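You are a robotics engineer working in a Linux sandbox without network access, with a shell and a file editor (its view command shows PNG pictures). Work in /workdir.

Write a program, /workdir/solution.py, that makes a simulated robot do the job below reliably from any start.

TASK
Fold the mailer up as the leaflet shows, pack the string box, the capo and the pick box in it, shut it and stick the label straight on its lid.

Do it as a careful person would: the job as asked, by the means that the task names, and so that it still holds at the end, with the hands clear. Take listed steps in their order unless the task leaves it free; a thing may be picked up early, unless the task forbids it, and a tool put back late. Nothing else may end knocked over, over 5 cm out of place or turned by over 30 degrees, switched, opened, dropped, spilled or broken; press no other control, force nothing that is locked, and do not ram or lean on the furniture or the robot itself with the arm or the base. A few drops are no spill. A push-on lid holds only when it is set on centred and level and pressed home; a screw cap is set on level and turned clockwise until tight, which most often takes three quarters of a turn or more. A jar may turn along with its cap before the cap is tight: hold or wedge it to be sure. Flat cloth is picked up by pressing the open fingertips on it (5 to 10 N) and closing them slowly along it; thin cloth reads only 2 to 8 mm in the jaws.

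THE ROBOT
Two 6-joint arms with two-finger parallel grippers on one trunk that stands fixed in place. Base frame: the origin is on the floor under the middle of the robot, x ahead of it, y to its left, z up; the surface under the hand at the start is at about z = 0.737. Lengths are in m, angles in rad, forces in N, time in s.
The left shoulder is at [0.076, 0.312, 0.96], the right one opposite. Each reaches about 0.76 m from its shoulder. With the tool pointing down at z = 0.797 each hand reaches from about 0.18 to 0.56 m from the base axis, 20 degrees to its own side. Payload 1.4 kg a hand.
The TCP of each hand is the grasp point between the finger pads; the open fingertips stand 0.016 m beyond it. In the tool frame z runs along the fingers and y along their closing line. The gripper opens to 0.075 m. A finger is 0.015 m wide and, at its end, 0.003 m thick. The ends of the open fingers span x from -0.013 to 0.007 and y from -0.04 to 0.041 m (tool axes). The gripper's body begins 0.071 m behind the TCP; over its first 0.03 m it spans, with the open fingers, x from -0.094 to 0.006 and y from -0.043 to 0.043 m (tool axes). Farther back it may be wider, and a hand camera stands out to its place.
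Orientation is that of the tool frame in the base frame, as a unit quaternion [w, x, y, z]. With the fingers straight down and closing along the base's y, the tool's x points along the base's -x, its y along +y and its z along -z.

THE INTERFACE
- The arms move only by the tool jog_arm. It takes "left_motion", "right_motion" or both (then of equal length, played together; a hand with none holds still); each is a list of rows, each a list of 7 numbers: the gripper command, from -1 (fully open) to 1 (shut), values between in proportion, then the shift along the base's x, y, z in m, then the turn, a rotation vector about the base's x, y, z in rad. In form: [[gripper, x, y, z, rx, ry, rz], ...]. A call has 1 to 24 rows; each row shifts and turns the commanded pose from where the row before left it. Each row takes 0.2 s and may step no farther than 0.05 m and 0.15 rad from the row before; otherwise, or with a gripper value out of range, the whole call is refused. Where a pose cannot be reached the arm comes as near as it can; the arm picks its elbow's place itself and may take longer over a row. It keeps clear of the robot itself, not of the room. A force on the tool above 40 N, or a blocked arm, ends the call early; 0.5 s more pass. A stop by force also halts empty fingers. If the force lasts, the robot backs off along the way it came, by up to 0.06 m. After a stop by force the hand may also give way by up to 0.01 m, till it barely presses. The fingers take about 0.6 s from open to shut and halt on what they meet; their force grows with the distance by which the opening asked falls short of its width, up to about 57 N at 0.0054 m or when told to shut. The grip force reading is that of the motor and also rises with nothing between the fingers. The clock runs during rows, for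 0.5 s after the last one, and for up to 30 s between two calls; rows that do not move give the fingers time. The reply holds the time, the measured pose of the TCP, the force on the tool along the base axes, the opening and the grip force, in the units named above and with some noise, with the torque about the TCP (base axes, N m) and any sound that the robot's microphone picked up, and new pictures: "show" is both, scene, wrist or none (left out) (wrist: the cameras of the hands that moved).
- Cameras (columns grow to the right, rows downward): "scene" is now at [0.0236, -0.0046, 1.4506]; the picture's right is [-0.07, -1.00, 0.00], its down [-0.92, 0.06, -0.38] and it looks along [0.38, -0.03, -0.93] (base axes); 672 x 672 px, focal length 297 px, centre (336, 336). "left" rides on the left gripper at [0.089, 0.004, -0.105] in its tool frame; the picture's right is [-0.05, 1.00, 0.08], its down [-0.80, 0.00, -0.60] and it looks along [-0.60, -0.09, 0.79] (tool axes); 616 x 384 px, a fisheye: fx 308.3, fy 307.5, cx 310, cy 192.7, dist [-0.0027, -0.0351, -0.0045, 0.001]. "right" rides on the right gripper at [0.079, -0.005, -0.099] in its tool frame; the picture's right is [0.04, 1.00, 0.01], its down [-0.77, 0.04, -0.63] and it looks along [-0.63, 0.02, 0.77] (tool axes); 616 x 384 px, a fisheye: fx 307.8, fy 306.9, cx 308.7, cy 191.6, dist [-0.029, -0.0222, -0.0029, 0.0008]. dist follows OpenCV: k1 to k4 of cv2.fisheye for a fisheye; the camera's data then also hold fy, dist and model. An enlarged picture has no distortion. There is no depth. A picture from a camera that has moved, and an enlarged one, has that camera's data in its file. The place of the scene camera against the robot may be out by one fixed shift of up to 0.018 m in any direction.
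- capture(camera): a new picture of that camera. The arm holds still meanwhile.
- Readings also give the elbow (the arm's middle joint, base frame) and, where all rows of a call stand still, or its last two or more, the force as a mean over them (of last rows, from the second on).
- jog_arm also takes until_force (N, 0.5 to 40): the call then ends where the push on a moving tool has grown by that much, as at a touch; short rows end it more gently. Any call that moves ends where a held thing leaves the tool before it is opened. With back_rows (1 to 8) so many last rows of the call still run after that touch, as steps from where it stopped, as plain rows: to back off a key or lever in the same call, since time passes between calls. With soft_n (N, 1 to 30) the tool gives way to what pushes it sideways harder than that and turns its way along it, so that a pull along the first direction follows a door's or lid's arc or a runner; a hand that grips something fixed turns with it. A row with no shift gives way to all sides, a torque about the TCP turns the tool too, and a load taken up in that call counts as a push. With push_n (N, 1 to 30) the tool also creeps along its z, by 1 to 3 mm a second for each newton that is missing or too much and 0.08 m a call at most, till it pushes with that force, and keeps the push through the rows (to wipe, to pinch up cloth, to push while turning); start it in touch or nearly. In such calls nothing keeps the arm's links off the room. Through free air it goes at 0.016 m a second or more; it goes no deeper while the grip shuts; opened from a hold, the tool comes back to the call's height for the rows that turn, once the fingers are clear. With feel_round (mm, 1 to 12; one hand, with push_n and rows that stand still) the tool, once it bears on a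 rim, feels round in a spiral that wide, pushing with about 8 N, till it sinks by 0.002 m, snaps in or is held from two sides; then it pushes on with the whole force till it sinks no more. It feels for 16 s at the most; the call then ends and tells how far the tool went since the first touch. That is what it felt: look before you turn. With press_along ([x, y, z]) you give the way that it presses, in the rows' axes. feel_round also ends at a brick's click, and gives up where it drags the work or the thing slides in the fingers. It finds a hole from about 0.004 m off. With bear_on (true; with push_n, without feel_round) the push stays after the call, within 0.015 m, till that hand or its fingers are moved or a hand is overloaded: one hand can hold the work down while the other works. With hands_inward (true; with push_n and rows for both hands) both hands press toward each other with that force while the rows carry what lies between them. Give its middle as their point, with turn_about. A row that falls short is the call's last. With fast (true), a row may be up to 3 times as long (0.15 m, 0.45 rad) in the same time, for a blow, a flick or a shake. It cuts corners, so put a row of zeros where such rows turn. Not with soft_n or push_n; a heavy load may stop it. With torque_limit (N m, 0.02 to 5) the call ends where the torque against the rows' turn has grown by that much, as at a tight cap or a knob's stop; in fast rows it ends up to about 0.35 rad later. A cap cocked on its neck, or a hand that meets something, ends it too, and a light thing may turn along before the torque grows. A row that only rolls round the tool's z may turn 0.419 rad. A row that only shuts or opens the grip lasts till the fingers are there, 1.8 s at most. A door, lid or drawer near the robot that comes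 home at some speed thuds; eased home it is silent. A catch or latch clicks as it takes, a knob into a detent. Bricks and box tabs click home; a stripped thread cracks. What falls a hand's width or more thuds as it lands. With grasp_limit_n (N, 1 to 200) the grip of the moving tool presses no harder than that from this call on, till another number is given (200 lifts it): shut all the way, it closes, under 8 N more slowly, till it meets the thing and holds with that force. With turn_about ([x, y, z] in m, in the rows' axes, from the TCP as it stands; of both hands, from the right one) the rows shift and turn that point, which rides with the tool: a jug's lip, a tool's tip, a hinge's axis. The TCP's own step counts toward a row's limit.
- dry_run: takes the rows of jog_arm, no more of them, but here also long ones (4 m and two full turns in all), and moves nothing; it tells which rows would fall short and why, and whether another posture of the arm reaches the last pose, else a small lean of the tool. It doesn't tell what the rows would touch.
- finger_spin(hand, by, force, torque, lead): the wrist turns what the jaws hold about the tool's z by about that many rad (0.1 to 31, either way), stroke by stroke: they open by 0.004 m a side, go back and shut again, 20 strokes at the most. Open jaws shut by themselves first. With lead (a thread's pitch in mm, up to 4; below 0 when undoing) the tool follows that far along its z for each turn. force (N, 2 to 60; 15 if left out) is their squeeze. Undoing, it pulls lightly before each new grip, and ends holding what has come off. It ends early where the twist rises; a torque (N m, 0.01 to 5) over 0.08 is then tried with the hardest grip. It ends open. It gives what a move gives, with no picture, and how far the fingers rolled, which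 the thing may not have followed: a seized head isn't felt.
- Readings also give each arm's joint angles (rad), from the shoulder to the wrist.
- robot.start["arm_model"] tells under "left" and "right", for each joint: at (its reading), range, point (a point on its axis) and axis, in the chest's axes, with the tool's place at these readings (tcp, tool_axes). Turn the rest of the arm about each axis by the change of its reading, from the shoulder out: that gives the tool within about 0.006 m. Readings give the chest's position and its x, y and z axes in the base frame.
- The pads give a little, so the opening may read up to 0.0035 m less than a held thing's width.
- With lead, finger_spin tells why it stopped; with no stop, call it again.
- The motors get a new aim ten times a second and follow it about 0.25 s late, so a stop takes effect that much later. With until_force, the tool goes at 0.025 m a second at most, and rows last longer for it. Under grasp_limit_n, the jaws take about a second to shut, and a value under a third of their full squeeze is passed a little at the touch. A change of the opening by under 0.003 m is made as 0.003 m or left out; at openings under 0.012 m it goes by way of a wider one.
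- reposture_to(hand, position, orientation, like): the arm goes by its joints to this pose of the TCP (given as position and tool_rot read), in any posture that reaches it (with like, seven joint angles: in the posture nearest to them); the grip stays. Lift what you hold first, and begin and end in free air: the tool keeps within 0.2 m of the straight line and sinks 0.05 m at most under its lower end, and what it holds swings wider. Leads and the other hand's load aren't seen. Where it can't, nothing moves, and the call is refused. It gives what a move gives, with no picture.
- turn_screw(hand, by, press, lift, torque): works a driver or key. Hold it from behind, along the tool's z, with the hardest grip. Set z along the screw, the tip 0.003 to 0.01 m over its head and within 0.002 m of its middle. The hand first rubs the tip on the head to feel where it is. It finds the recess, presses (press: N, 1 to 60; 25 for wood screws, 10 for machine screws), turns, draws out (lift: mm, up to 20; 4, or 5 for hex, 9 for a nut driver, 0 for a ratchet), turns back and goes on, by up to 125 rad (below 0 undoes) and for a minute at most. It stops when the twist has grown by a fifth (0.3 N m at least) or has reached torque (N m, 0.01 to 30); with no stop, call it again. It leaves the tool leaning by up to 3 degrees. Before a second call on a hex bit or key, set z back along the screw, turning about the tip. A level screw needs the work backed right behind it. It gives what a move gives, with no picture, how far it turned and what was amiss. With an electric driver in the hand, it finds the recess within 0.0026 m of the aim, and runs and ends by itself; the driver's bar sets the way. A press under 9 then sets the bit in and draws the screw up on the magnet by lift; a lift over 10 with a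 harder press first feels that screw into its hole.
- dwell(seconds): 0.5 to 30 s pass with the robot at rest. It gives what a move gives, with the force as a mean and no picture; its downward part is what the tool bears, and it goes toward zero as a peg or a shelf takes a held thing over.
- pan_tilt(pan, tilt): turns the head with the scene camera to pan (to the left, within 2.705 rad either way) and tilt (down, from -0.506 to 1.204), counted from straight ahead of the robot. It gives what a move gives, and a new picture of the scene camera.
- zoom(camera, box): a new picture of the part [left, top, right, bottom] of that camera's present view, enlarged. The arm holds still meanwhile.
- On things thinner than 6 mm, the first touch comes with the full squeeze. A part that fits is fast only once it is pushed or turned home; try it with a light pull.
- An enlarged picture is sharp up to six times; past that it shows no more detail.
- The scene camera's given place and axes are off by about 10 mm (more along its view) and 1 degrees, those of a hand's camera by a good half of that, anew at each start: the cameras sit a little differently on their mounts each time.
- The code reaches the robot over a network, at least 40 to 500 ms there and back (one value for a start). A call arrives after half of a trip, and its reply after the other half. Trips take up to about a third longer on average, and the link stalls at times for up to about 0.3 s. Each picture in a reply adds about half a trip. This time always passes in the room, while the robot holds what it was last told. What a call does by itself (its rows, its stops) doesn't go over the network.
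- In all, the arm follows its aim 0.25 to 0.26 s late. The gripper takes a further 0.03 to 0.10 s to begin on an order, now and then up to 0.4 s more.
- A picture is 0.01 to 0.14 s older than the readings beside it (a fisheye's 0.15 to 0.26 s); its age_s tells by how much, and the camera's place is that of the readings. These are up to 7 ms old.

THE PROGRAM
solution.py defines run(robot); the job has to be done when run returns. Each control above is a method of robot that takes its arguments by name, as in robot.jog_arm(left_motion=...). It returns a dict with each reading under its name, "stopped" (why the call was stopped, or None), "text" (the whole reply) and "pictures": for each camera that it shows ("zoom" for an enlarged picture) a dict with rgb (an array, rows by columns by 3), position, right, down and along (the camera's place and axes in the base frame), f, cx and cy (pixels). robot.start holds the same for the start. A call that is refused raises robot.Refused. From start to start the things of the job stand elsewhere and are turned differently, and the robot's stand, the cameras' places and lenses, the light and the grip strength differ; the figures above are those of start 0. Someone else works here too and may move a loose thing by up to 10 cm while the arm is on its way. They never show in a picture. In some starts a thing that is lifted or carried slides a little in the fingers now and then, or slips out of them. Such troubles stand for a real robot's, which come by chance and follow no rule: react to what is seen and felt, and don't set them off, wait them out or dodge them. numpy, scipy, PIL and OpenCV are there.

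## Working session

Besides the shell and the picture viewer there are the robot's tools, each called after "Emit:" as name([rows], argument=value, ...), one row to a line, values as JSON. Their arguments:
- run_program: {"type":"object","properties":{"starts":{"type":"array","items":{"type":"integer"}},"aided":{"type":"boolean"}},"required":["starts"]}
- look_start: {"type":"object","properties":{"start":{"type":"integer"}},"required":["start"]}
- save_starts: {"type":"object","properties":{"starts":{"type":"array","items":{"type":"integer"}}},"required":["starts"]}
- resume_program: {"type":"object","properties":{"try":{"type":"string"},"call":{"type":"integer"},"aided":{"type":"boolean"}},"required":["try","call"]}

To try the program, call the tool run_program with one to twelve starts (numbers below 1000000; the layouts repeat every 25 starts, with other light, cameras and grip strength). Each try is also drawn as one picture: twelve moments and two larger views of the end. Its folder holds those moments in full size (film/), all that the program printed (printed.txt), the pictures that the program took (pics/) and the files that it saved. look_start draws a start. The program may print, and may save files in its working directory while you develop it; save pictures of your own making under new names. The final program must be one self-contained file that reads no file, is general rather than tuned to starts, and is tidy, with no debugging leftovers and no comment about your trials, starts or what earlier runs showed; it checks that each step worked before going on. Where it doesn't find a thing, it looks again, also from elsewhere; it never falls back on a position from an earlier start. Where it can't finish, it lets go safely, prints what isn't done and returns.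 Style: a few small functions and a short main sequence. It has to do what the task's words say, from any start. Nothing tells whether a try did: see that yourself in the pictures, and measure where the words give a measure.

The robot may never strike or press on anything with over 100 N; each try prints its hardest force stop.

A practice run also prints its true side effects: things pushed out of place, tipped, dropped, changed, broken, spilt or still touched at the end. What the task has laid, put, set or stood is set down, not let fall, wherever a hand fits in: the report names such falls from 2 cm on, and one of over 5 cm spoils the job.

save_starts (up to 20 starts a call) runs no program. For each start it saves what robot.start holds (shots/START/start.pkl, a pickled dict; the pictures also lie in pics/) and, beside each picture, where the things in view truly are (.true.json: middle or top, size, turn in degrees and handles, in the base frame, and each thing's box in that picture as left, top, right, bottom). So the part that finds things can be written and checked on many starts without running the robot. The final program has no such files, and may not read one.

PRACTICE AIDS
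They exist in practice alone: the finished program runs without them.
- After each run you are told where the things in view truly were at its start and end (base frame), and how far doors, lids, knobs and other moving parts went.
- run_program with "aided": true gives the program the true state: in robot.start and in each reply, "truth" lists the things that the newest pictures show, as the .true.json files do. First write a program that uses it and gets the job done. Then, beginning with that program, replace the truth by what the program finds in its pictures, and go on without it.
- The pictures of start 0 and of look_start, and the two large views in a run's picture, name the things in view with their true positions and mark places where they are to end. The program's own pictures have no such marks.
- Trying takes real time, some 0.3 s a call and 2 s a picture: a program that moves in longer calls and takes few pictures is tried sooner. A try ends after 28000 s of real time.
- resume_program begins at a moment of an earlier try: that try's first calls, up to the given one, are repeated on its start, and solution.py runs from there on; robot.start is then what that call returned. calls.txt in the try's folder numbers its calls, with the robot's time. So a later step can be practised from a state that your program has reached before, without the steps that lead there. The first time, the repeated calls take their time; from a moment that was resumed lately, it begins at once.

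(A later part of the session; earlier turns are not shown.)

```bash
cd /workdir && ls && ls src dev && wc -l src/* dev/* && cat src/a_geo.py src/b_model.py src/c_arm.py
```

```text
dev
m.py
mk.py
mont.py
pics
runs
shots
solution.py
src
start0
dev:
base.py
cal1.py
cal2.py
cal3.py
cal4.py
dbg.py
e1.py
e2.py
e3.py
fr.py
lib.py
mock.py
probe.py
reach.py
rect.py
tips.py
top.py
vis.py
x1.py
x2.py
x3.py
x4.py
x5.py
x6.py
x7.py
x8.py

src:
a_geo.py
b_model.py
c_arm.py
d_world.py
e_rig.py
f_fold.py
   56 src/a_geo.py
   80 src/b_model.py
  141 src/c_arm.py
  256 src/d_world.py
  194 src/e_rig.py
   96 src/f_fold.py
   95 dev/base.py
   51 dev/cal1.py
   45 dev/cal2.py
   29 dev/cal3.py
   21 dev/cal4.py
   81 dev/dbg.py
   24 dev/e1.py
   18 dev/e2.py
   23 dev/e3.py
   19 dev/fr.py
   10 dev/lib.py
   39 dev/mock.py
   16 dev/probe.py
   15 dev/reach.py
   15 dev/rect.py
   12 dev/tips.py
   20 dev/top.py
   60 dev/vis.py
   17 dev/x1.py
   20 dev/x2.py
   20 dev/x3.py
   23 dev/x4.py
   30 dev/x5.py
   21 dev/x6.py
   21 dev/x7.py
   13 dev/x8.py
 1581 total
from itertools import product
from typing import NamedTuple

import cv2
import numpy as np
from scipy.ndimage import map_coordinates
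from scipy.spatial import cKDTree
from scipy.spatial.transform import Rotation

A = np.array
rad = np.radians
HANDS = ("left", "right")
UP = A([0.0, 0.0, 1.0])


class Trouble(Exception):
    """A step cannot be done or did not work."""


# ---------------------------------------------------------------- geometry

def unit(v):
    v = A(v, float)
    return v / np.linalg.norm(v, axis=-1, keepdims=True)


def short(value, wanted, scale):
    """A cost for falling short of what is wanted."""
    return (np.maximum(wanted - value, 0) / scale) ** 2


def rot(v):
    """Matrix of a rotation vector, or matrices of many."""
    v = A(v, float)
    return cv2.Rodrigues(v)[0] if v.ndim == 1 else Rotation.from_rotvec(v.reshape(-1, 3)).as_matrix().reshape(*v.shape, 3)


def rotvec(R):
    return cv2.Rodrigues(R)[0].ravel()


def frame(z, x=None, y=None):
    """Tool axes with the fingers along z and x (or else y) as near as may be to the way given."""
    z = unit(z)
    x = np.cross(y, z) if x is None else A(x, float)
    x = unit(x - z * (x @ z))
    return np.stack([x, np.cross(z, x), z], 1)


DOWN = frame([0, 0, -1], x=[-1, 0, 0])


def leaning(toward, tilt, roll):
    """Tool axes for a hand whose body leans by tilt toward a level direction, its camera rolled away from the robot."""
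    return rot(np.cross(UP, unit(toward)) * rad(tilt)) @ rot(UP * rad(roll)) @ DOWN

# ---------------------------------------------------------------- the mailer's cut pattern
# Mailer frame: origin under the middle of its floor, u to the right, v toward the lid, in mm.

CARD = 2.8


def mirrored(half):
    return half + [(-u, v) for u, v in half[::-1]]


def cut_pattern():
    """For each panel: its parent, a point of the crease between them, the crease's axis, its outline."""
    panels = {
        "floor": (None, (0, 0), (1, 0), mirrored([(98.4, -61.4), (98.4, 61.4)])),
        "front": ("floor", (0, -61.4), (-1, 0),
                  mirrored([(0, -106.5), (7, -109.4), (10.5, -116.4), (95, -116.4), (95, -61.4)])),
        "back": ("floor", (0, 61.4), (1, 0), mirrored([(95, 61.4), (95, 116.5)])),
        "lid": ("back", (0, 116.5), (1, 0), mirrored([(87, 116.5), (87, 236)])),
        "tuck": ("lid", (0, 236), (1, 0), mirrored([(82.4, 236), (82.4, 262), (80, 273), (72, 281.3), (61, 284)])),
    }
    ear = [(95, 64), (149.5, 64), (152.2, 67), (152.2, 98.5), (128, 111.7), (95, 114.4)]
    wing = [(87, 118), (99, 122.5), (111.5, 133.5), (123.5, 151), (132.8, 170), (132.8, 212.8), (87, 228.6)]
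    for k, s in (("R", 1), ("L", -1)):
        for name, parent, u0, outline in (
                ("fear", "front", 95, [(u, -v) for u, v in ear[::-1]]),
                ("bear", "back", 95, ear),
                ("outer", "floor", 98.4, [(98.4, -62), (153.4, -62), (153.4, 62), (98.4, 62)]),
                ("top", "outer" + k, 153.4, [(153.4, -58.7), (160, -58.5), (160, 58.5), (153.4, 58.7)]),
                ("inner", "top" + k, 160, [(160, -58.5), (213, -55.6), (213, 55.6), (160, 58.5)]),
                ("wing", "lid", 87, wing)):
            panels[name + k] = (parent, (s * u0, 0), (0, -s), [(s * u, v) for u, v in outline][::s])
    return panels


PANELS = cut_pattern()
CREASES = list(PANELS)[1:]
SLOTS = [[(a * u, b * v) for u, v in ((89.6, 19), (89.6, 45), (94, 45), (94, 19))][::a * b]
         for a in (1, -1) for b in (1, -1)]


def flat(points):
    """Points of the pattern as they lie in the unfolded card's middle plane (m)."""
    return np.c_[A(points, float), np.full(len(points), CARD / 2)] / 1000


def fold(angles, R0=np.eye(3), t0=np.zeros(3)):
    """The rigid motion (R, t) of every panel for these crease angles."""
    out = {"floor": (R0, t0)}
    for name, angle in zip(CREASES, angles):
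        parent, (u, v), (a, b), _ = PANELS[name]
        R, t = out[parent]
        r, c = rot([a * angle, b * angle, 0]), A([u, v, CARD / 2]) / 1000
        out[name] = (R @ r, t + R @ (c - r @ c))
    return out


def edge_samples(step=4):
    """Points along the pattern's edges: panel number, place, direction, and whether it is a crease or a slit."""
    outlines = [A(p[3], np.float32) for p in PANELS.values()]
    rows = []
    for k, poly in enumerate(outlines + [A(s, np.float32) for s in SLOTS]):
        for a, b in zip(poly, np.roll(poly, -1, 0)):
            length = np.linalg.norm(b - a)
            if length < 7:
                continue
            d, n = (b - a) / length, max(1, int((length - 4) / step))
            for s in 2 + (length - 4) * (np.arange(n) + 0.5) / n:
                p, slot = a + d * s, k >= len(outlines)
                near = [not slot and any(cv2.pointPolygonTest(o, (float(p[0] + d[1] * w), float(p[1] - d[0] * w)), False) >= 0
                                         for o in outlines) for w in (0.3, 4)]
                rows.append((0 if slot else k, *p, *d, near[0], near[1] and not near[0]))
    rows = A(rows)
    return rows[:, 0].astype(int), flat(rows[:, 1:3]), np.c_[rows[:, 3:5], 0 * rows[:, 0]], rows[:, 5] > 0, rows[:, 6] > 0


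EDGE_PANEL, EDGE_POINT, EDGE_WAY, EDGE_CREASE, EDGE_SLIT = edge_samples()
PANEL_POINTS = {name: np.r_[EDGE_POINT[EDGE_PANEL == k][::2],
                            flat(panel[3] + [(u, v) for u in range(-210, 211, 10) for v in range(-110, 290, 10)
                                             if cv2.pointPolygonTest(A(panel[3], np.float32), (u, v), False) > 0])]
                for k, (name, panel) in enumerate(PANELS.items())}
# ---------------------------------------------------------------- arms and cameras

JOINTS = [0, 1, 3, 4, 5, 6]
TIP = A([-0.002, 0.0, 0.016])          # between the fingertips, from the TCP in tool axes
STIFFNESS = A([70, 70, 70, 11, 11, 11])    # of the joints, N m per rad
SAG = rad([0, 0.05, 0.08, 0.55, 0.5, 0])   # how far the joints give, per N m
# Balls that cover a hand: x, y, z from the fingertips and radius (mm). The first two are the fingertips.
FINGER_BALLS = [(x, s * y, z, r) for x, y, z, r in (
    (0, 1, -4, 4), (1, 3, -17, 5), (-13, 3, -18, 5), (-1, 6, -34, 8), (-17, 6, -34, 7), (-31, 6, -36, 7),
    (-5, 10, -57, 12), (-28, 10, -57, 12), (-51, 10, -59, 12)) for s in (1, -1)]
HAND_BALLS = A(FINGER_BALLS + [(x, y, -94, 22) for x in (-11, -42, -73) for y in (-27, 27)] + [
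    (-42, 0, -135, 34), (-42, 0, -180, 34), (91, 0, -130, 26), (40, 0, -138, 10)]) / 1000
BALL_SPREAD = np.sign(HAND_BALLS[:, 1]) * np.r_[np.full(len(FINGER_BALLS), 0.5), np.full(10, 0.22)]
RADII = np.r_[HAND_BALLS[:, 3], np.full(11, 0.038), 0.045, 0.045]


class Arm:
    """Kinematics of one arm, for one pose or many. Its poses are those of the point between the fingertips."""

    UPRIGHT = A([0, 0, 0, 0, np.pi / 2, 0])

    def __init__(self, start, hand):
        m, chest = start["arm_model"][hand], A(start["chest position"])
        self.at, self.range = A(m["at"])[JOINTS], A(m["range"])[JOINTS]
        self.points, self.axes = A(m["point"])[JOINTS] + chest, unit(A(m["axis"])[JOINTS])
        self.R = Rotation.from_matrix(A(m["tool_axes"]).T).as_matrix()
        self.p = A(m["tcp"]) + chest + self.R @ TIP
        self.p, self.R, self.points, self.axes = self.forward(self.UPRIGHT)
        self.at = self.UPRIGHT

    def forward(self, q):
        """Tip, tool axes, and a point and the axis of every joint."""
        turns = rot(self.axes * (q - self.at)[..., None])
        R, t, points, axes = np.eye(3) + 0 * turns[..., 0, :, :], np.zeros(3), [], []
        for j, (c, a) in enumerate(zip(self.points, self.axes)):
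            points.append(R @ c + t)
            axes.append(R @ a)
            R = R @ turns[..., j, :, :]
            t = points[-1] - R @ c
        return R @ self.p + t, R @ self.R, np.stack(points, -2), np.stack(axes, -2)

    def inverse(self, p, R):
        """Joint angles for a pose, whether or not the joints can turn that far."""
        base, shoulder, elbow, pitch = self.points[:4]
        centre = A([*self.points[5, :2], self.points[4, 2]])
        x, y, z = np.moveaxis(p - R @ (self.p - centre) - base, -1, 0)
        swing = np.arctan2(y, x)
        M = rot(-swing[..., None] * UP) @ R
        dip = np.arctan2(M[..., 0, 2], M[..., 2, 2]) % (2 * np.pi)
        upper, fore, wrist, foot = (complex(d[2], d[0]) for d in (elbow - shoulder, pitch - elbow, centre - pitch, shoulder - base))
        span = z + 1j * np.hypot(x, y) - foot - wrist * np.exp(1j * dip)
        bend = np.arccos(np.clip((np.abs(span) ** 2 - abs(upper) ** 2 - abs(fore) ** 2) / (2 * abs(upper * fore)), -1, 1))
        bend = np.where(bend > 0.15, bend - np.angle(fore / upper), 0)
        lift = np.angle(span / (upper + fore * np.exp(1j * bend)))
        turns = [swing, lift, bend, dip - lift - bend, -np.arcsin(np.clip(M[..., 1, 2], -1, 1)), np.arctan2(M[..., 1, 0], M[..., 1, 1])]
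        return self.UPRIGHT + np.stack(turns, -1) * np.sign(self.axes.sum(1))

    def slack(self, q):
        """How far the joints are from the ends of their ranges."""
        return np.minimum(q - self.range[:, 0], self.range[:, 1] - q).min(-1)

    def balls(self, q, gap):
        """Centres of the balls that cover the hand and the arm."""
        p, R, points, _ = self.forward(q)
        hand = HAND_BALLS[:, :3] + np.multiply.outer(gap, BALL_SPREAD)[..., None] * [0, 1, 0]
        links = [np.linspace(points[..., j, :], points[..., j + 1, :], n, axis=-2) for j, n in ((1, 5), (2, 7))]
        return np.concatenate([p[..., None, :] + hand @ np.swapaxes(R, -1, -2), *links, points[..., 4:5, :]], -2)

    def give(self, q, force):
        """How much farther the joints must be sent for the fingertips to press with this force."""
        p, _, points, axes = self.forward(q)
        return (np.cross(axes, p[..., None, :] - points) * force[..., None, :]).sum(-1) / STIFFNESS

    def sag(self, q):
        """How far the arm's own weight bends each joint."""
        p, R, points, axes = self.forward(q)
        centres = np.r_[(points[1:5] + points[2:6]) / 2, [p + R @ [-0.04, 0, -0.115]]]
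        weights = np.outer([1.47, 0.98, 0.46, 0.4, 0.75], -9.81 * UP)
        return SAG * [axes[j] @ np.cross(centres - points[j], weights)[max(j - 1, 0):].sum(0) for j in range(6)]


def distance_apart(way, others):
    """The least distance between one arm's balls along a way and the other arm's along each of several ways."""
    use = np.r_[0, 1, 12, 13, 16:len(RADII)]
    steps = np.arange(max(len(way), others.shape[1]))
    a = way[..., use, :].astype(np.float32)[np.minimum(steps, len(way) - 1)]
    b = others[..., use, :].astype(np.float32)[:, np.minimum(steps, others.shape[1] - 1)]
    square = (b ** 2).sum(-1)[..., None] + (a ** 2).sum(-1)[..., None, :] - b @ (2 * a.swapaxes(-1, -2))
    return (np.sqrt(np.abs(square)) - np.add.outer(RADII[use], RADII[use]).astype(np.float32)).min((1, 2, 3, 4))


class Camera:
    """A picture with its lens and its place."""

    def __init__(self, picture):
        self.rgb = picture["rgb"]
        self.p = A(picture["position"], float)
        self.R = Rotation.from_matrix(A([picture[k] for k in ("right", "down", "along")]).T).as_matrix()
        self.f = A([picture["f"], picture.get("fy", picture["f"])])
        self.centre = A([picture["cx"], picture["cy"]]) - 0.5
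        self.lens = [*picture["dist"][::-1], 1] if picture.get("dist") is not None else None

    def project(self, X):
        d = (X - self.p) @ self.R
        if self.lens is None:
            return self.centre + self.f * d[..., :2] / np.maximum(d[..., 2:], 1e-3)
        r = np.linalg.norm(d[..., :2], axis=-1, keepdims=True) + 1e-12
        angle = np.minimum(np.arctan2(r, d[..., 2:]), 1.4)
        return self.centre + self.f * d[..., :2] / r * angle * np.polyval(self.lens, angle ** 2)

    def ray(self, uv):
        xy = (A(uv, float) - self.centre) / self.f
        if self.lens is None:
            return unit(np.concatenate([xy, np.ones_like(xy[..., :1])], -1)) @ self.R.T
        angle = r = np.linalg.norm(xy, axis=-1, keepdims=True) + 1e-12
        for _ in range(8):
            angle = r / np.polyval(self.lens, angle ** 2)
        return np.concatenate([xy / r * np.sin(angle), np.cos(angle)], -1) @ self.R.T

    def on_level(self, uv, z):
        """Where the rays of these pixels meet the height z."""
        d = self.ray(uv)
        return self.p + d * (z - self.p[2]) / d[..., 2:]

    def sees(self, uv, border=4):
        inside = ((uv > border) & (uv < A(self.rgb.shape[1::-1]) - 1 - border)).all(-1)
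        return inside if self.lens is None else inside & (np.linalg.norm((uv - self.centre) / self.f, axis=-1) < 0.93)


def sample(image, uv):
    return map_coordinates(image, [uv[..., 1], uv[..., 0]], order=1, mode="nearest")


def brownness(rgb):
    smooth = cv2.GaussianBlur(rgb.astype(np.float32), (0, 0), 0.7) + 8
    return np.log(smooth[..., 0] / smooth[..., 2])


def lightness(rgb):
    return np.log(cv2.GaussianBlur(rgb.astype(np.float32).mean(2), (0, 0), 0.7) + 8)
```

```bash
cd /workdir && cat src/d_world.py src/e_rig.py
```

```text
# ---------------------------------------------------------------- what the pictures tell

def hand_blocks(gap):
    """Corners of the convex blocks that make up a hand, from the point between the fingertips (m)."""
    def block(*slices):
        return A([(x, y, z) for z, xs, ys in slices for x in xs for y in ys]) / 1000
    g = gap * 500
    return [block((0, (-6, 7), (s * g, s * (g + 2.5))), (-20, (-21, 7), (s * g, s * (g + 6))),
                  (-72, (-80, 7), (s * g, s * (g + 26))), (-87, (-90, 7), (s * g, s * (g + 26)))) for s in (1, -1)] + [
        block((-85, (-93, 9), (-max(45, g + 28), max(45, g + 28))), (-112, (-93, 9), (-45, 45))),
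        block((-112, (-75, -9), (-33, 33)), (-215, (-75, -9), (-33, 33))),
        block((-140, (-12, -10), (-7, 7)), (-152, (-12, -10), (-7, 7)), (-120, (85, 87), (-7, 7)), (-135, (95, 97), (-7, 7))),
        block((-108, (70, 112), (-22, 22)), (-152, (70, 112), (-22, 22)))]


class World:
    """A running estimate, with its covariance, of the arms' and cameras' errors and of the mailer's state."""

    OFFSET = {"left": slice(0, 6), "right": slice(6, 12)}           # joint offsets
    PLAY = {"left": slice(12, 18), "right": slice(18, 24)}          # the joints' play in the newest picture
    MOUNT = {"left": slice(24, 30), "right": slice(30, 36), "scene": slice(36, 42)}
    BOX = slice(42, 48)                                             # x, y, z, two tilts, yaw
    FOLDS = slice(48, 48 + len(CREASES))

    def __init__(self, arms):
        self.arms = arms
        joints, mount = rad([1, 0.8, 0.8, 1.5, 1.5, 2.5]), [0.005] * 3 + [0.008] * 3
        spread = np.r_[joints, joints, np.zeros(12), mount, mount, [0.012] * 3, [0.015] * 3, np.zeros(6 + len(CREASES))]
        self.x, self.P = np.zeros(len(spread)), np.diag(spread ** 2 + 1e-12)

    def reset(self, index, value, spread):
        self.x[index] = value
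        self.P[index, :] = self.P[:, index] = 0
        k = np.arange(len(self.x))[index]
        self.P[k, k] = np.square(spread) + 1e-12

    def loosen(self, shift=0.004, turn=2.0):
        """Allow for the mailer having slid on the table."""
        k = self.BOX.start + A([0, 1, 5])
        self.P[k, k] += A([shift, shift, rad(turn)]) ** 2

    def expect(self, spread, **degrees):
        for name, angle in degrees.items():
            self.reset(self.FOLDS.start + CREASES.index(name), rad(angle), rad(spread))

    def angle(self, name):
        return np.degrees(self.x[self.FOLDS][CREASES.index(name)])

    def box(self, x=None):
        b = (self.x if x is None else x)[self.BOX]
        return rot([0, 0, b[5]]) @ rot([b[3], b[4], 0]), b[:3].copy()

    def panels(self, x=None):
        return fold((self.x if x is None else x)[self.FOLDS], *self.box(x))

    def true_pose(self, hand, q, p, R, x=None, bend=None):
        """Where something that rides on a hand truly is, given where the readings put it."""
        x = self.x if x is None else x
        arm = self.arms[hand]
        p0, R0 = arm.forward(q)[:2]
        p1, R1 = arm.forward(q + x[self.OFFSET[hand]] + x[self.PLAY[hand]] + (arm.sag(q) if bend is None else bend))[:2]
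        return p1 + R1 @ R0.T @ (p - p0), R1 @ R0.T @ R

    def aim(self, view, x=None):
        """Put a picture's camera where it truly was."""
        x = self.x if x is None else x
        p, R = view.told
        if view.name in HANDS:
            p, R = self.true_pose(view.name, view.q[view.name], p, R, x, view.bend)
        mount = x[self.MOUNT[view.name]]
        view.p, view.R = p + R @ mount[:3], R @ rot(mount[3:])
        return view

    def update(self, measure, active, weigh):
        """One step of an iterated Kalman filter; self.prior holds the belief before the measurement."""
        x0, P0 = self.prior
        miss = measure(self.x)
        J = np.zeros((len(miss), len(x0)))
        for k in active:
            J[:, k] = (measure(self.x + 1e-5 * (np.arange(len(x0)) == k)) - miss) / 1e-5
        step = np.zeros(len(x0))
        for _ in range(5):
            Jw = J.T * weigh(miss + J @ step)
            P = np.linalg.solve(np.eye(len(x0)) + P0 @ Jw @ J, P0)
            step = x0 - self.x - P @ Jw @ (miss + J @ (x0 - self.x))
        self.x, self.P = self.x + step, (P + P.T) / 2
        return miss + J @ step

    def free(self, *slices):
        """The numbers in these parts of the state that are not known exactly."""
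        k = np.concatenate([np.arange(len(self.x))[s] for s in slices])
        return k[np.diag(self.prior[1])[k] > 1e-10]

    def edges(self, x=None):
        """Points, directions and outward normals of the edge samples, and their panels' normals."""
        moves = list(self.panels(x).values())
        R, t = A([m[0] for m in moves])[EDGE_PANEL], A([m[1] for m in moves])[EDGE_PANEL]
        way = np.einsum("nij,nj->ni", R, EDGE_WAY)
        return np.einsum("nij,nj->ni", R, EDGE_POINT) + t, way, np.cross(way, R[:, :, 2]), R[:, :, 2]

    def card_along(self, origin, X):
        """For the rays from origin through X: how far along (X is at 1) they first meet a panel, and which."""
        best, which = np.full(len(X), np.inf), np.full(len(X), -1)
        for k, (name, (R, t)) in enumerate(self.panels().items()):
            o, d = (origin - t) @ R, (X - origin) @ R
            s = (CARD / 2000 - o[2]) / np.where(np.abs(d[:, 2]) < 1e-9, 1e-9, d[:, 2])
            hit, poly = (o[:2] + s[:, None] * d[:, :2]) * 1000, A(PANELS[name][3], float)
            a, b = poly[None], np.roll(poly, -1, 0)[None]
            u, v = hit[:, :1], hit[:, 1:]
            crossed = ((a[..., 1] > v) != (b[..., 1] > v)) & (
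                u < a[..., 0] + (v - a[..., 1]) * (b[..., 0] - a[..., 0]) / (b[..., 1] - a[..., 1] + 1e-9))
            nearer = (crossed.sum(1) % 2 == 1) & (s > 0) & (s < best)
            best[nearer], which[nearer] = s[nearer], k
        return best, which

    def hand_mask(self, view):
        """The pixels of a picture that the hands and wrists may cover."""
        mask = np.zeros(view.rgb.shape[:2], np.uint8)
        for hand in HANDS:
            p, R, points, _ = self.arms[hand].forward(view.q[hand] + self.x[self.OFFSET[hand]])
            blocks = [p + b @ R.T for b in hand_blocks(view.gap[hand])[:3 if hand == view.name else None]]
            if hand != view.name:
                cube = A([(x, y, z) for x in (-1, 1) for y in (-1, 1) for z in (-1, 1)]) * 0.036
                blocks += [np.r_[points[j] + cube, points[j + 1] + cube] for j in (2, 3, 4)]
            for b in blocks:
                if (((b - view.p) @ view.R[:, 2]) > 0.005).all():
                    uv = np.clip(view.project(b), -5000, 5000)
                    cv2.fillConvexPoly(mask, cv2.convexHull(uv.astype(np.int32)), 1)
        return cv2.dilate(mask, np.ones((7, 7), np.uint8))

    def outline_in(self, view):
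        """The mailer's edges in a picture: pixel, outward normal, height on the cut face, visibility, backdrop."""
        X, way, out, normal = self.edges()
        uv = self.aim(view).project(X)
        along = unit(view.project(X + way * 1e-3) - uv + 1e-9)
        n = np.c_[along[:, 1], -along[:, 0]]
        n *= np.sign(((view.project(X + out * 1e-3) - uv) * n).sum(1) + 1e-9)[:, None]
        sight = unit(view.p - X)
        facing = (normal * sight).sum(1)
        lift = np.where((out * sight).sum(1) > 0, 0, np.sign(facing) * CARD / 2000)
        reach = np.linalg.norm(view.p - X, axis=1)
        hidden = (1 - self.card_along(view.p, X - out * 1e-3)[0]) * reach > 0.004
        behind = self.card_along(view.p, view.p + view.ray(uv + n * 0.003 * view.f[0] / reach[:, None]))[1]
        visible = view.sees(uv) & ~hidden & (np.abs(facing) > 0.12) & (sample(self.hand_mask(view), uv) == 0)
        return view.project(X + normal * lift[:, None]), n, lift, visible, behind

    def see(self, view, reaches=(10, 6, 4, 2.5, 2), least=0.55):
        """Fit the mailer's outline to a picture; gives the share of its visible edge that was found."""
        own = [self.MOUNT[view.name]]
        if view.name in HANDS:
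            self.reset(self.PLAY[view.name], 0, rad([0.15, 0.08, 0.08, 0.2, 0.15, 0.3]))
            own += [self.OFFSET[view.name], self.PLAY[view.name]]
        self.prior = self.x.copy(), self.P.copy()
        active, brown = self.free(*own, self.BOX, self.FOLDS), brownness(view.rgb)
        if view.shift is not None:
            self.x[own[0]][3:] += view.shift
        for reach in reaches:
            uv, n, lift, visible, behind = self.outline_in(view)
            visible &= ~EDGE_CREASE & (behind < 0)
            s = np.arange(-reach, reach + 0.1, 0.25)
            inner, outer = (sample(brown, uv[:, None] + n[:, None] * (s + side)[:, None]) for side in (-1, 1))
            best = (inner - outer).argmax(1)
            found = visible & ((inner - outer).max(1) > 0.1) & (best > 0) & (best < len(s) - 1)
            target = uv + n * (s[best] - 0.2)[:, None]

            def measure(x):
                X, _, _, normal = self.edges(x)
                return ((self.aim(view, x).project(X + normal * lift[:, None]) - target) * n).sum(1)[found]
            miss = self.update(measure, active, lambda r: 0.5 / (1 + (r / (reach / 3)) ** 2) ** 2)
        found[found] = np.abs(miss) < 1.3
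        view.marks = uv, visible, found
        share = found.sum() / max(visible.sum(), 40)
        if share < least:
            self.x, self.P = self.prior
        self.aim(view)
        return share

    def search_turn(self, view):
        """The turn of a camera that best lays the mailer's outline on the picture."""
        uv, n, _, visible, behind = self.outline_in(view)
        use = visible & ~EDGE_CREASE & (behind < 0)
        brown, d = cv2.GaussianBlur(brownness(view.rgb), (0, 0), 2), view.ray(uv[use])
        shifts = np.stack(np.meshgrid(*[np.arange(-42, 43, 3)] * 2), -1).reshape(-1, 1, 2)
        options = []
        for roll in rad(np.arange(-6, 7, 2)):
            at = view.project(view.p + d @ rot(view.R[:, 2] * roll)) + shifts
            score = np.clip(sample(brown, at - n[use] * 4) - sample(brown, at + n[use] * 4), -0.1, 0.35).mean(1)
            du, dv = shifts[score.argmax(), 0] / view.f
            options.append((score.max(), dv, -du, -roll))
        return A(max(options)[1:])

    def search_box(self, view, far, turn):
        """Move the mailer on the table to where its outline best fits a picture."""
        _, _, _, visible, behind = self.outline_in(view)
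        use = visible & ~EDGE_CREASE & (behind < 0)
        X, _, out, _ = (a[use] for a in self.edges())
        brown, middle = cv2.GaussianBlur(brownness(view.rgb), (0, 0), 2), self.box()[1]
        shifts = A([(x, y, 0) for x, y in product(np.arange(-far, far + 1e-6, 0.004), repeat=2)])
        options = []
        for yaw in rad(np.arange(-turn, turn + 1, 2)):
            inner, outer = (sample(brown, view.project((X + out * side - middle) @ rot(UP * yaw).T + middle + shifts[:, None]))
                            for side in (-0.005, 0.005))
            score = np.clip(inner - outer, -0.1, 0.35).sum(1)
            options.append((score.max(), *shifts[score.argmax()], 0, 0, yaw))
        self.x[self.BOX] += max(options)[1:]
        self.loosen(0.01, 3)

    def see_fingertips(self, views):
        """Tie a hand's camera to its open fingertips, from those pictures that show them against the card."""
        view = views[-1]
        p, R = view.tool
        tips = A([p + R @ [0.0065, s * (view.gap[view.name] / 2 + 0.002), 0] for s in (-1, 1)])

        def predict(x):
            mount = x[self.MOUNT[view.name]]
            view.p, view.R = view.told[0] + view.told[1] @ mount[:3], view.told[1] @ rot(mount[3:])
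            return view.project(tips)
        found = []
        for uv in predict(self.x):
            window = uv + A([(du, dv) for du in (-22, 0, 22) for dv in (-22, 0, 22)])
            clear = [v for v in views if (self.card_along(self.aim(v).p, v.p + v.ray(window))[1] >= 0).all()]
            found.append(np.median([find_fingertip(v.rgb, uv) for v in clear], axis=0) if clear else [np.nan] * 2)
        found = A(found)
        use = ~np.isnan(found)
        self.prior = self.x.copy(), self.P.copy()
        self.update(lambda x: (predict(x) - found)[use], self.free(self.MOUNT[view.name]), lambda r: 2 / (1 + (r / 8) ** 2))
        return use.all()


def find_fingertip(rgb, uv):
    """The top of the dark finger near uv, seen against card."""
    u, v = np.round(uv).astype(int) - 22
    crop = rgb[v:v + 52, u:u + 44].astype(np.float32)
    red = cv2.resize(cv2.GaussianBlur(crop[..., 0] * 1.5 - crop[..., 2], (0, 0), 0.6), None, fx=4, fy=4, interpolation=cv2.INTER_CUBIC)
    dark = red < (np.percentile(red[-40:], 10) + np.median(red[:40])) / 2
    _, labels, stats, _ = cv2.connectedComponentsWithStats(dark.astype(np.uint8))
    rows, cols = np.nonzero(labels == 1 + stats[1:, cv2.CC_STAT_AREA].argmax())
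    return A([u + (cols[rows < rows.min() + 5].mean() + 0.5) / 4 - 0.5, v + rows.min() / 4 - 0.5])


class View(Camera):
    """A picture together with the robot's readings at that moment."""

    def __init__(self, picture, name, readings, arms):
        super().__init__(picture)
        self.name, self.told, self.shift = name, (self.p, self.R), None
        self.q = {h: A(readings[h + "_joint angles"])[JOINTS] for h in HANDS}
        self.gap = {h: readings[h + "_finger_gap"] for h in HANDS}
        if name in HANDS:
            self.tool, self.bend = read_pose(readings, name), arms[name].sag(self.q[name])


def read_pose(readings, hand):
    R = Rotation.from_quat(np.roll(readings[hand + "_tool_rot"], -1)).as_matrix()
    return A(readings[hand + "_position"]) + R @ TIP, R

# ---------------------------------------------------------------- moving

OPEN = 0.075


class Pose(NamedTuple):
    """A waypoint: the point between the fingertips, the tool's axes, the opening and the force to press with."""
    p: np.ndarray
    R: np.ndarray
    gap: float = 0.0
    force: np.ndarray = np.zeros(3)

    def toward(self, other, share):
        return Pose(self.p + (other.p - self.p) * share, rot(rotvec(other.R @ self.R.T) * share) @ self.R,
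                    other.gap, self.force + (other.force - self.force) * share)

    def moved(self, by=0.0, **changes):
        return self._replace(p=self.p + by, **changes)


class Rig:
    """The robot, moved by true fingertip poses."""

    def __init__(self, robot):
        self.robot, self.now = robot, dict(robot.start)
        self.arms = {h: Arm(self.now, h) for h in HANDS}
        self.world = World(self.arms)
        self.sent = {h: read_pose(self.now, h) for h in HANDS}      # the command, as the readings would give it
        self.goal = {h: Pose(*self.sent[h], OPEN) for h in HANDS}   # where the fingertips are meant to be
        self.obstacles = {"robot": (A([0, 0, 0.868]), np.eye(3), A([0.185, 0.5, 0.035]))}    # middle, axes, half size
        self.trim = {h: np.zeros(3) for h in HANDS}                 # what is added to make up for friction

    def call(self, control, **arguments):
        self.now.update(getattr(self.robot, control)(**arguments))
        return self.now

    def joints(self, hand):
        return A(self.now[hand + "_joint angles"])[JOINTS]

    def pose(self, hand):
        self.world.reset(self.world.PLAY[hand], 0, 0)
        return self.world.true_pose(hand, self.joints(hand), *read_pose(self.now, hand))

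    def lag(self, hand):
        """How far the fingertips stay behind the command: what they press with."""
        return self.sent[hand][0] - read_pose(self.now, hand)[0]

    def command_for(self, hand, pose):
        """The command that brings the fingertips to a true pose and makes them press as wanted."""
        arm, offset = self.arms[hand], self.world.x[self.world.OFFSET[hand]]
        q = arm.inverse(pose.p, pose.R)
        q += arm.give(q, pose.force) - offset - arm.sag(q)
        if arm.slack(q) < -0.03:
            raise Trouble(f"the {hand} hand cannot reach {np.round(pose.p, 3).tolist()}")
        return arm.forward(np.clip(q, arm.range[:, 0] + 0.01, arm.range[:, 1] - 0.01))[:2]

    def interpolate(self, ways, step, turn, last):
        """Cut the hands' ways into steps that they take together."""
        steps = {h: [] for h in ways}
        for k in range(max(map(len, ways.values()))):
            to = {h: way[min(k, len(way) - 1)] for h, way in ways.items()}
            n = max(max((np.linalg.norm(to[h].p - last[h].p) + 0.002 * np.linalg.norm(to[h].force - last[h].force)) / step,
                        np.linalg.norm(rotvec(to[h].R @ last[h].R.T)) / turn, k == 0 or to[h].gap != last[h].gap) for h in ways)
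            for h in ways:
                steps[h] += [last[h].toward(to[h], s) for s in np.linspace(0, 1, int(np.ceil(n - 1e-3)) + 1)[1:]]
            last = to
        return steps

    def move(self, ways, step=0.035, turn=0.13, wait=0, **options):
        """Take the hands along their waypoints. Tells whether they went the whole way."""
        rows, states = {}, {}
        for hand, steps in self.interpolate(ways, step, turn, self.goal).items():
            p0, R0 = self.sent[hand]
            rows[hand], states[hand] = [], []
            for pose in steps + steps[-1:] * wait:
                p1, R1 = self.command_for(hand, pose.moved(self.trim[hand]))
                shift, spin = p1 - R1 @ TIP - (p0 - R0 @ TIP), rotvec(R1 @ R0.T)
                shift, spin = shift / max(1, np.linalg.norm(shift) / 0.0499), spin / max(1, np.linalg.norm(spin) / 0.1499)
                p0, R0 = p0 - R0 @ TIP + shift + rot(spin) @ R0 @ TIP, rot(spin) @ R0
                rows[hand].append([float(n) for n in (1 - 2 * pose.gap / OPEN, *shift, *spin)])
                states[hand].append(((p0, R0), pose))
        for k in range(0, len(rows[hand]), 24):
            self.call("jog_arm", **{h + "_motion": rows[h][k:k + 24] for h in rows}, **options)
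            halted = [h for h in rows if self.now["stopped"] or h + " hand out of reach" in self.now["text"]]
            for h in rows:
                self.sent[h], self.goal[h] = states[h][k:k + 24][-1]
            for h in halted:
                self.sent[h], self.trim[h] = read_pose(self.now, h), np.zeros(3)
                self.goal[h] = Pose(*self.pose(h), self.goal[h].gap)
            if halted:
                return False
        return True

    def shift(self, hand, by, **options):
        return self.move({hand: [self.goal[hand].moved(by, force=np.zeros(3))]}, **options)

    def settle(self, *hands, within=0.0008):
        """Make up for the joints' friction, in free air."""
        for _ in range(4):
            miss = {h: self.goal[h].p - self.pose(h)[0] for h in hands}
            miss = {h: m for h, m in miss.items() if np.linalg.norm(m) > within}
            if not miss:
                return
            for h in miss:
                self.trim[h] = np.clip(self.trim[h] + miss[h], -0.008, 0.008)
            self.move({h: [self.goal[h]] for h in miss})

    def rate(self, hand, options, handled, tips):
        """Cost, least room and ball centres of a hand's options (dislike, waypoints), leaving the other arm out."""
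        arm, first = self.arms[hand], 0 if tips else 2
        p, R, gap, force = (A([[pose[k] for pose in way] for _, way in options]) for k in range(4))
        q = arm.inverse(p, R)
        sent = q + arm.give(q, force) - self.world.x[self.world.OFFSET[hand]]
        slack, centres = np.minimum(arm.slack(q), arm.slack(sent)).min(1), arm.balls(q, gap)
        c, r = centres[:, :, first:], RADII[first:]
        room = (c[..., 2] - r - self.at(0, 0)[2]).min(2) + 0.015
        for middle, axes, half in self.obstacles.values():
            beyond = np.abs((centres - middle) @ axes) - half
            room = np.minimum(room, (np.linalg.norm(np.maximum(beyond, 0), axis=3) + np.minimum(beyond.max(3), 0) - RADII).min(2))
        card = np.concatenate([PANEL_POINTS[n] @ R.T + t for n, (R, t) in self.world.panels().items() if n not in handled])
        near = (cKDTree(card).query(c, distance_upper_bound=0.06)[0] - r).min(2)
        cost = A([o[0] for o in options]) + short(room, 0.02, 0.006).max(1) + short(near, 0.008, 0.005).sum(1) + short(slack, 0.2, 0.07)
        return np.where(slack > 0.01, cost, np.inf), room.min(1), np.stack([centres, arm.balls(sent, gap)], 2)

    def best(self, options, handled=(), tips=False):
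        """Of each hand's options (dislike, waypoints) those that together are least disliked and least crowded."""
        one, two = sorted(HANDS, key=lambda h: len(options.get(h, ())))
        (cost1, room1, balls1), (cost2, room2, balls2) = (
            self.rate(h, options[h], handled, tips) if h in options else
            (np.zeros(1), np.ones(1), self.rate(h, [(0, [self.goal[h]])], handled, tips)[2]) for h in (one, two))
        least, room = np.inf, -1
        for i in np.argsort(cost1)[:30]:
            for rivals in np.array_split(np.argsort(cost2), 1 + len(cost2) // 100):
                rivals = rivals[cost1[i] + cost2[rivals] < least]
                if not len(rivals):
                    break
                apart = distance_apart(balls1[i], balls2[rivals])
                cost = cost1[i] + cost2[rivals] + short(apart, 0.04, 0.006)
                if cost.min() < least:
                    j = rivals[cost.argmin()]
                    least, choice, room = cost.min(), {one: i, two: j}, min(room1[i], room2[j], apart[cost.argmin()])
        if room < -0.003:
            raise Trouble("the arms have no room for this move")
        self.verdict = least, room, choice
        return {h: options[h][choice[h]][1] for h in options}

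    def travel(self, targets):
        """Take the hands to these poses through free air."""
        def ways(hand):
            arm, a, b = self.arms[hand], self.goal[hand], targets[hand]
            q0, q1 = arm.inverse(a.p, a.R), arm.inverse(b.p, b.R)
            for lift, aside, fold_in in product((0, 0.07, 0.15, 0.25, 0.4, 0.6), (0, 0.15, 0.35), (0, 0.5, 1)):
                detour = A([-aside, -lift * (1 + fold_in), lift * fold_in * 1.2, 0, 0, 0])
                q = q0 + np.outer([0, 0, 0.15, 0.3, 0.5, 0.7, 0.85, 1, 1], q1 - q0) + np.outer([0.5, *[1] * 7, 0.5], detour)
                q = np.clip(q, arm.range[:, 0] + 0.13, arm.range[:, 1] - 0.13)
                yield 4 * np.abs(detour).sum(), [Pose(p, R, b.gap) for p, R in zip(*arm.forward(q)[:2])] + [b]
        if not self.move(self.best({h: list(ways(h)) for h in targets}, tips=True), step=0.045, turn=0.145):
            raise Trouble("an arm was stopped on its way")

    def view(self, name):
        return View(self.call("capture", camera=name)["pictures"][name], name, self.now, self.arms)

    def close_view(self, centre, half):
        """An enlarged picture of the scene around a point."""
        head = self.head
        head.p, head.R = head.told
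        uv, size = head.project(centre), head.f[0] * half / ((centre - head.p) @ head.R[:, 2])
        corner = np.clip(uv - size, 0, A(head.rgb.shape[1::-1]) - 1 - 2 * size).astype(int)
        box = [int(n) for n in (*corner, *(corner + int(2 * size)))]
        return View(self.call("zoom", camera="scene", box=box)["pictures"]["zoom"], "scene", self.now, self.arms)

    def turn_head(self, pan, tilt):
        self.head = View(self.call("pan_tilt", pan=pan, tilt=tilt)["pictures"]["scene"], "scene", self.now, self.arms)
        return self.head

    # Places and ways in the mailer's frame (mm, degrees).

    def at(self, u, v, w=0):
        R, t = self.world.box()
        return t + R @ A([u, v, w]) / 1000

    def way(self, u, v, w=0):
        return self.world.box()[0] @ unit([u, v, w])

    def follow(self, way, box):
        """Waypoints that were laid out for the mailer's earlier place, taken along to where it is now."""
        R, t = self.world.box()
        turn = R @ box[0].T
        return [Pose(t + turn @ (pose.p - box[1]), turn @ pose.R, pose.gap, turn @ pose.force) for pose in way]

    def local(self, p):
        R, t = self.world.box()
        return (p - t) @ R * 1000
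```

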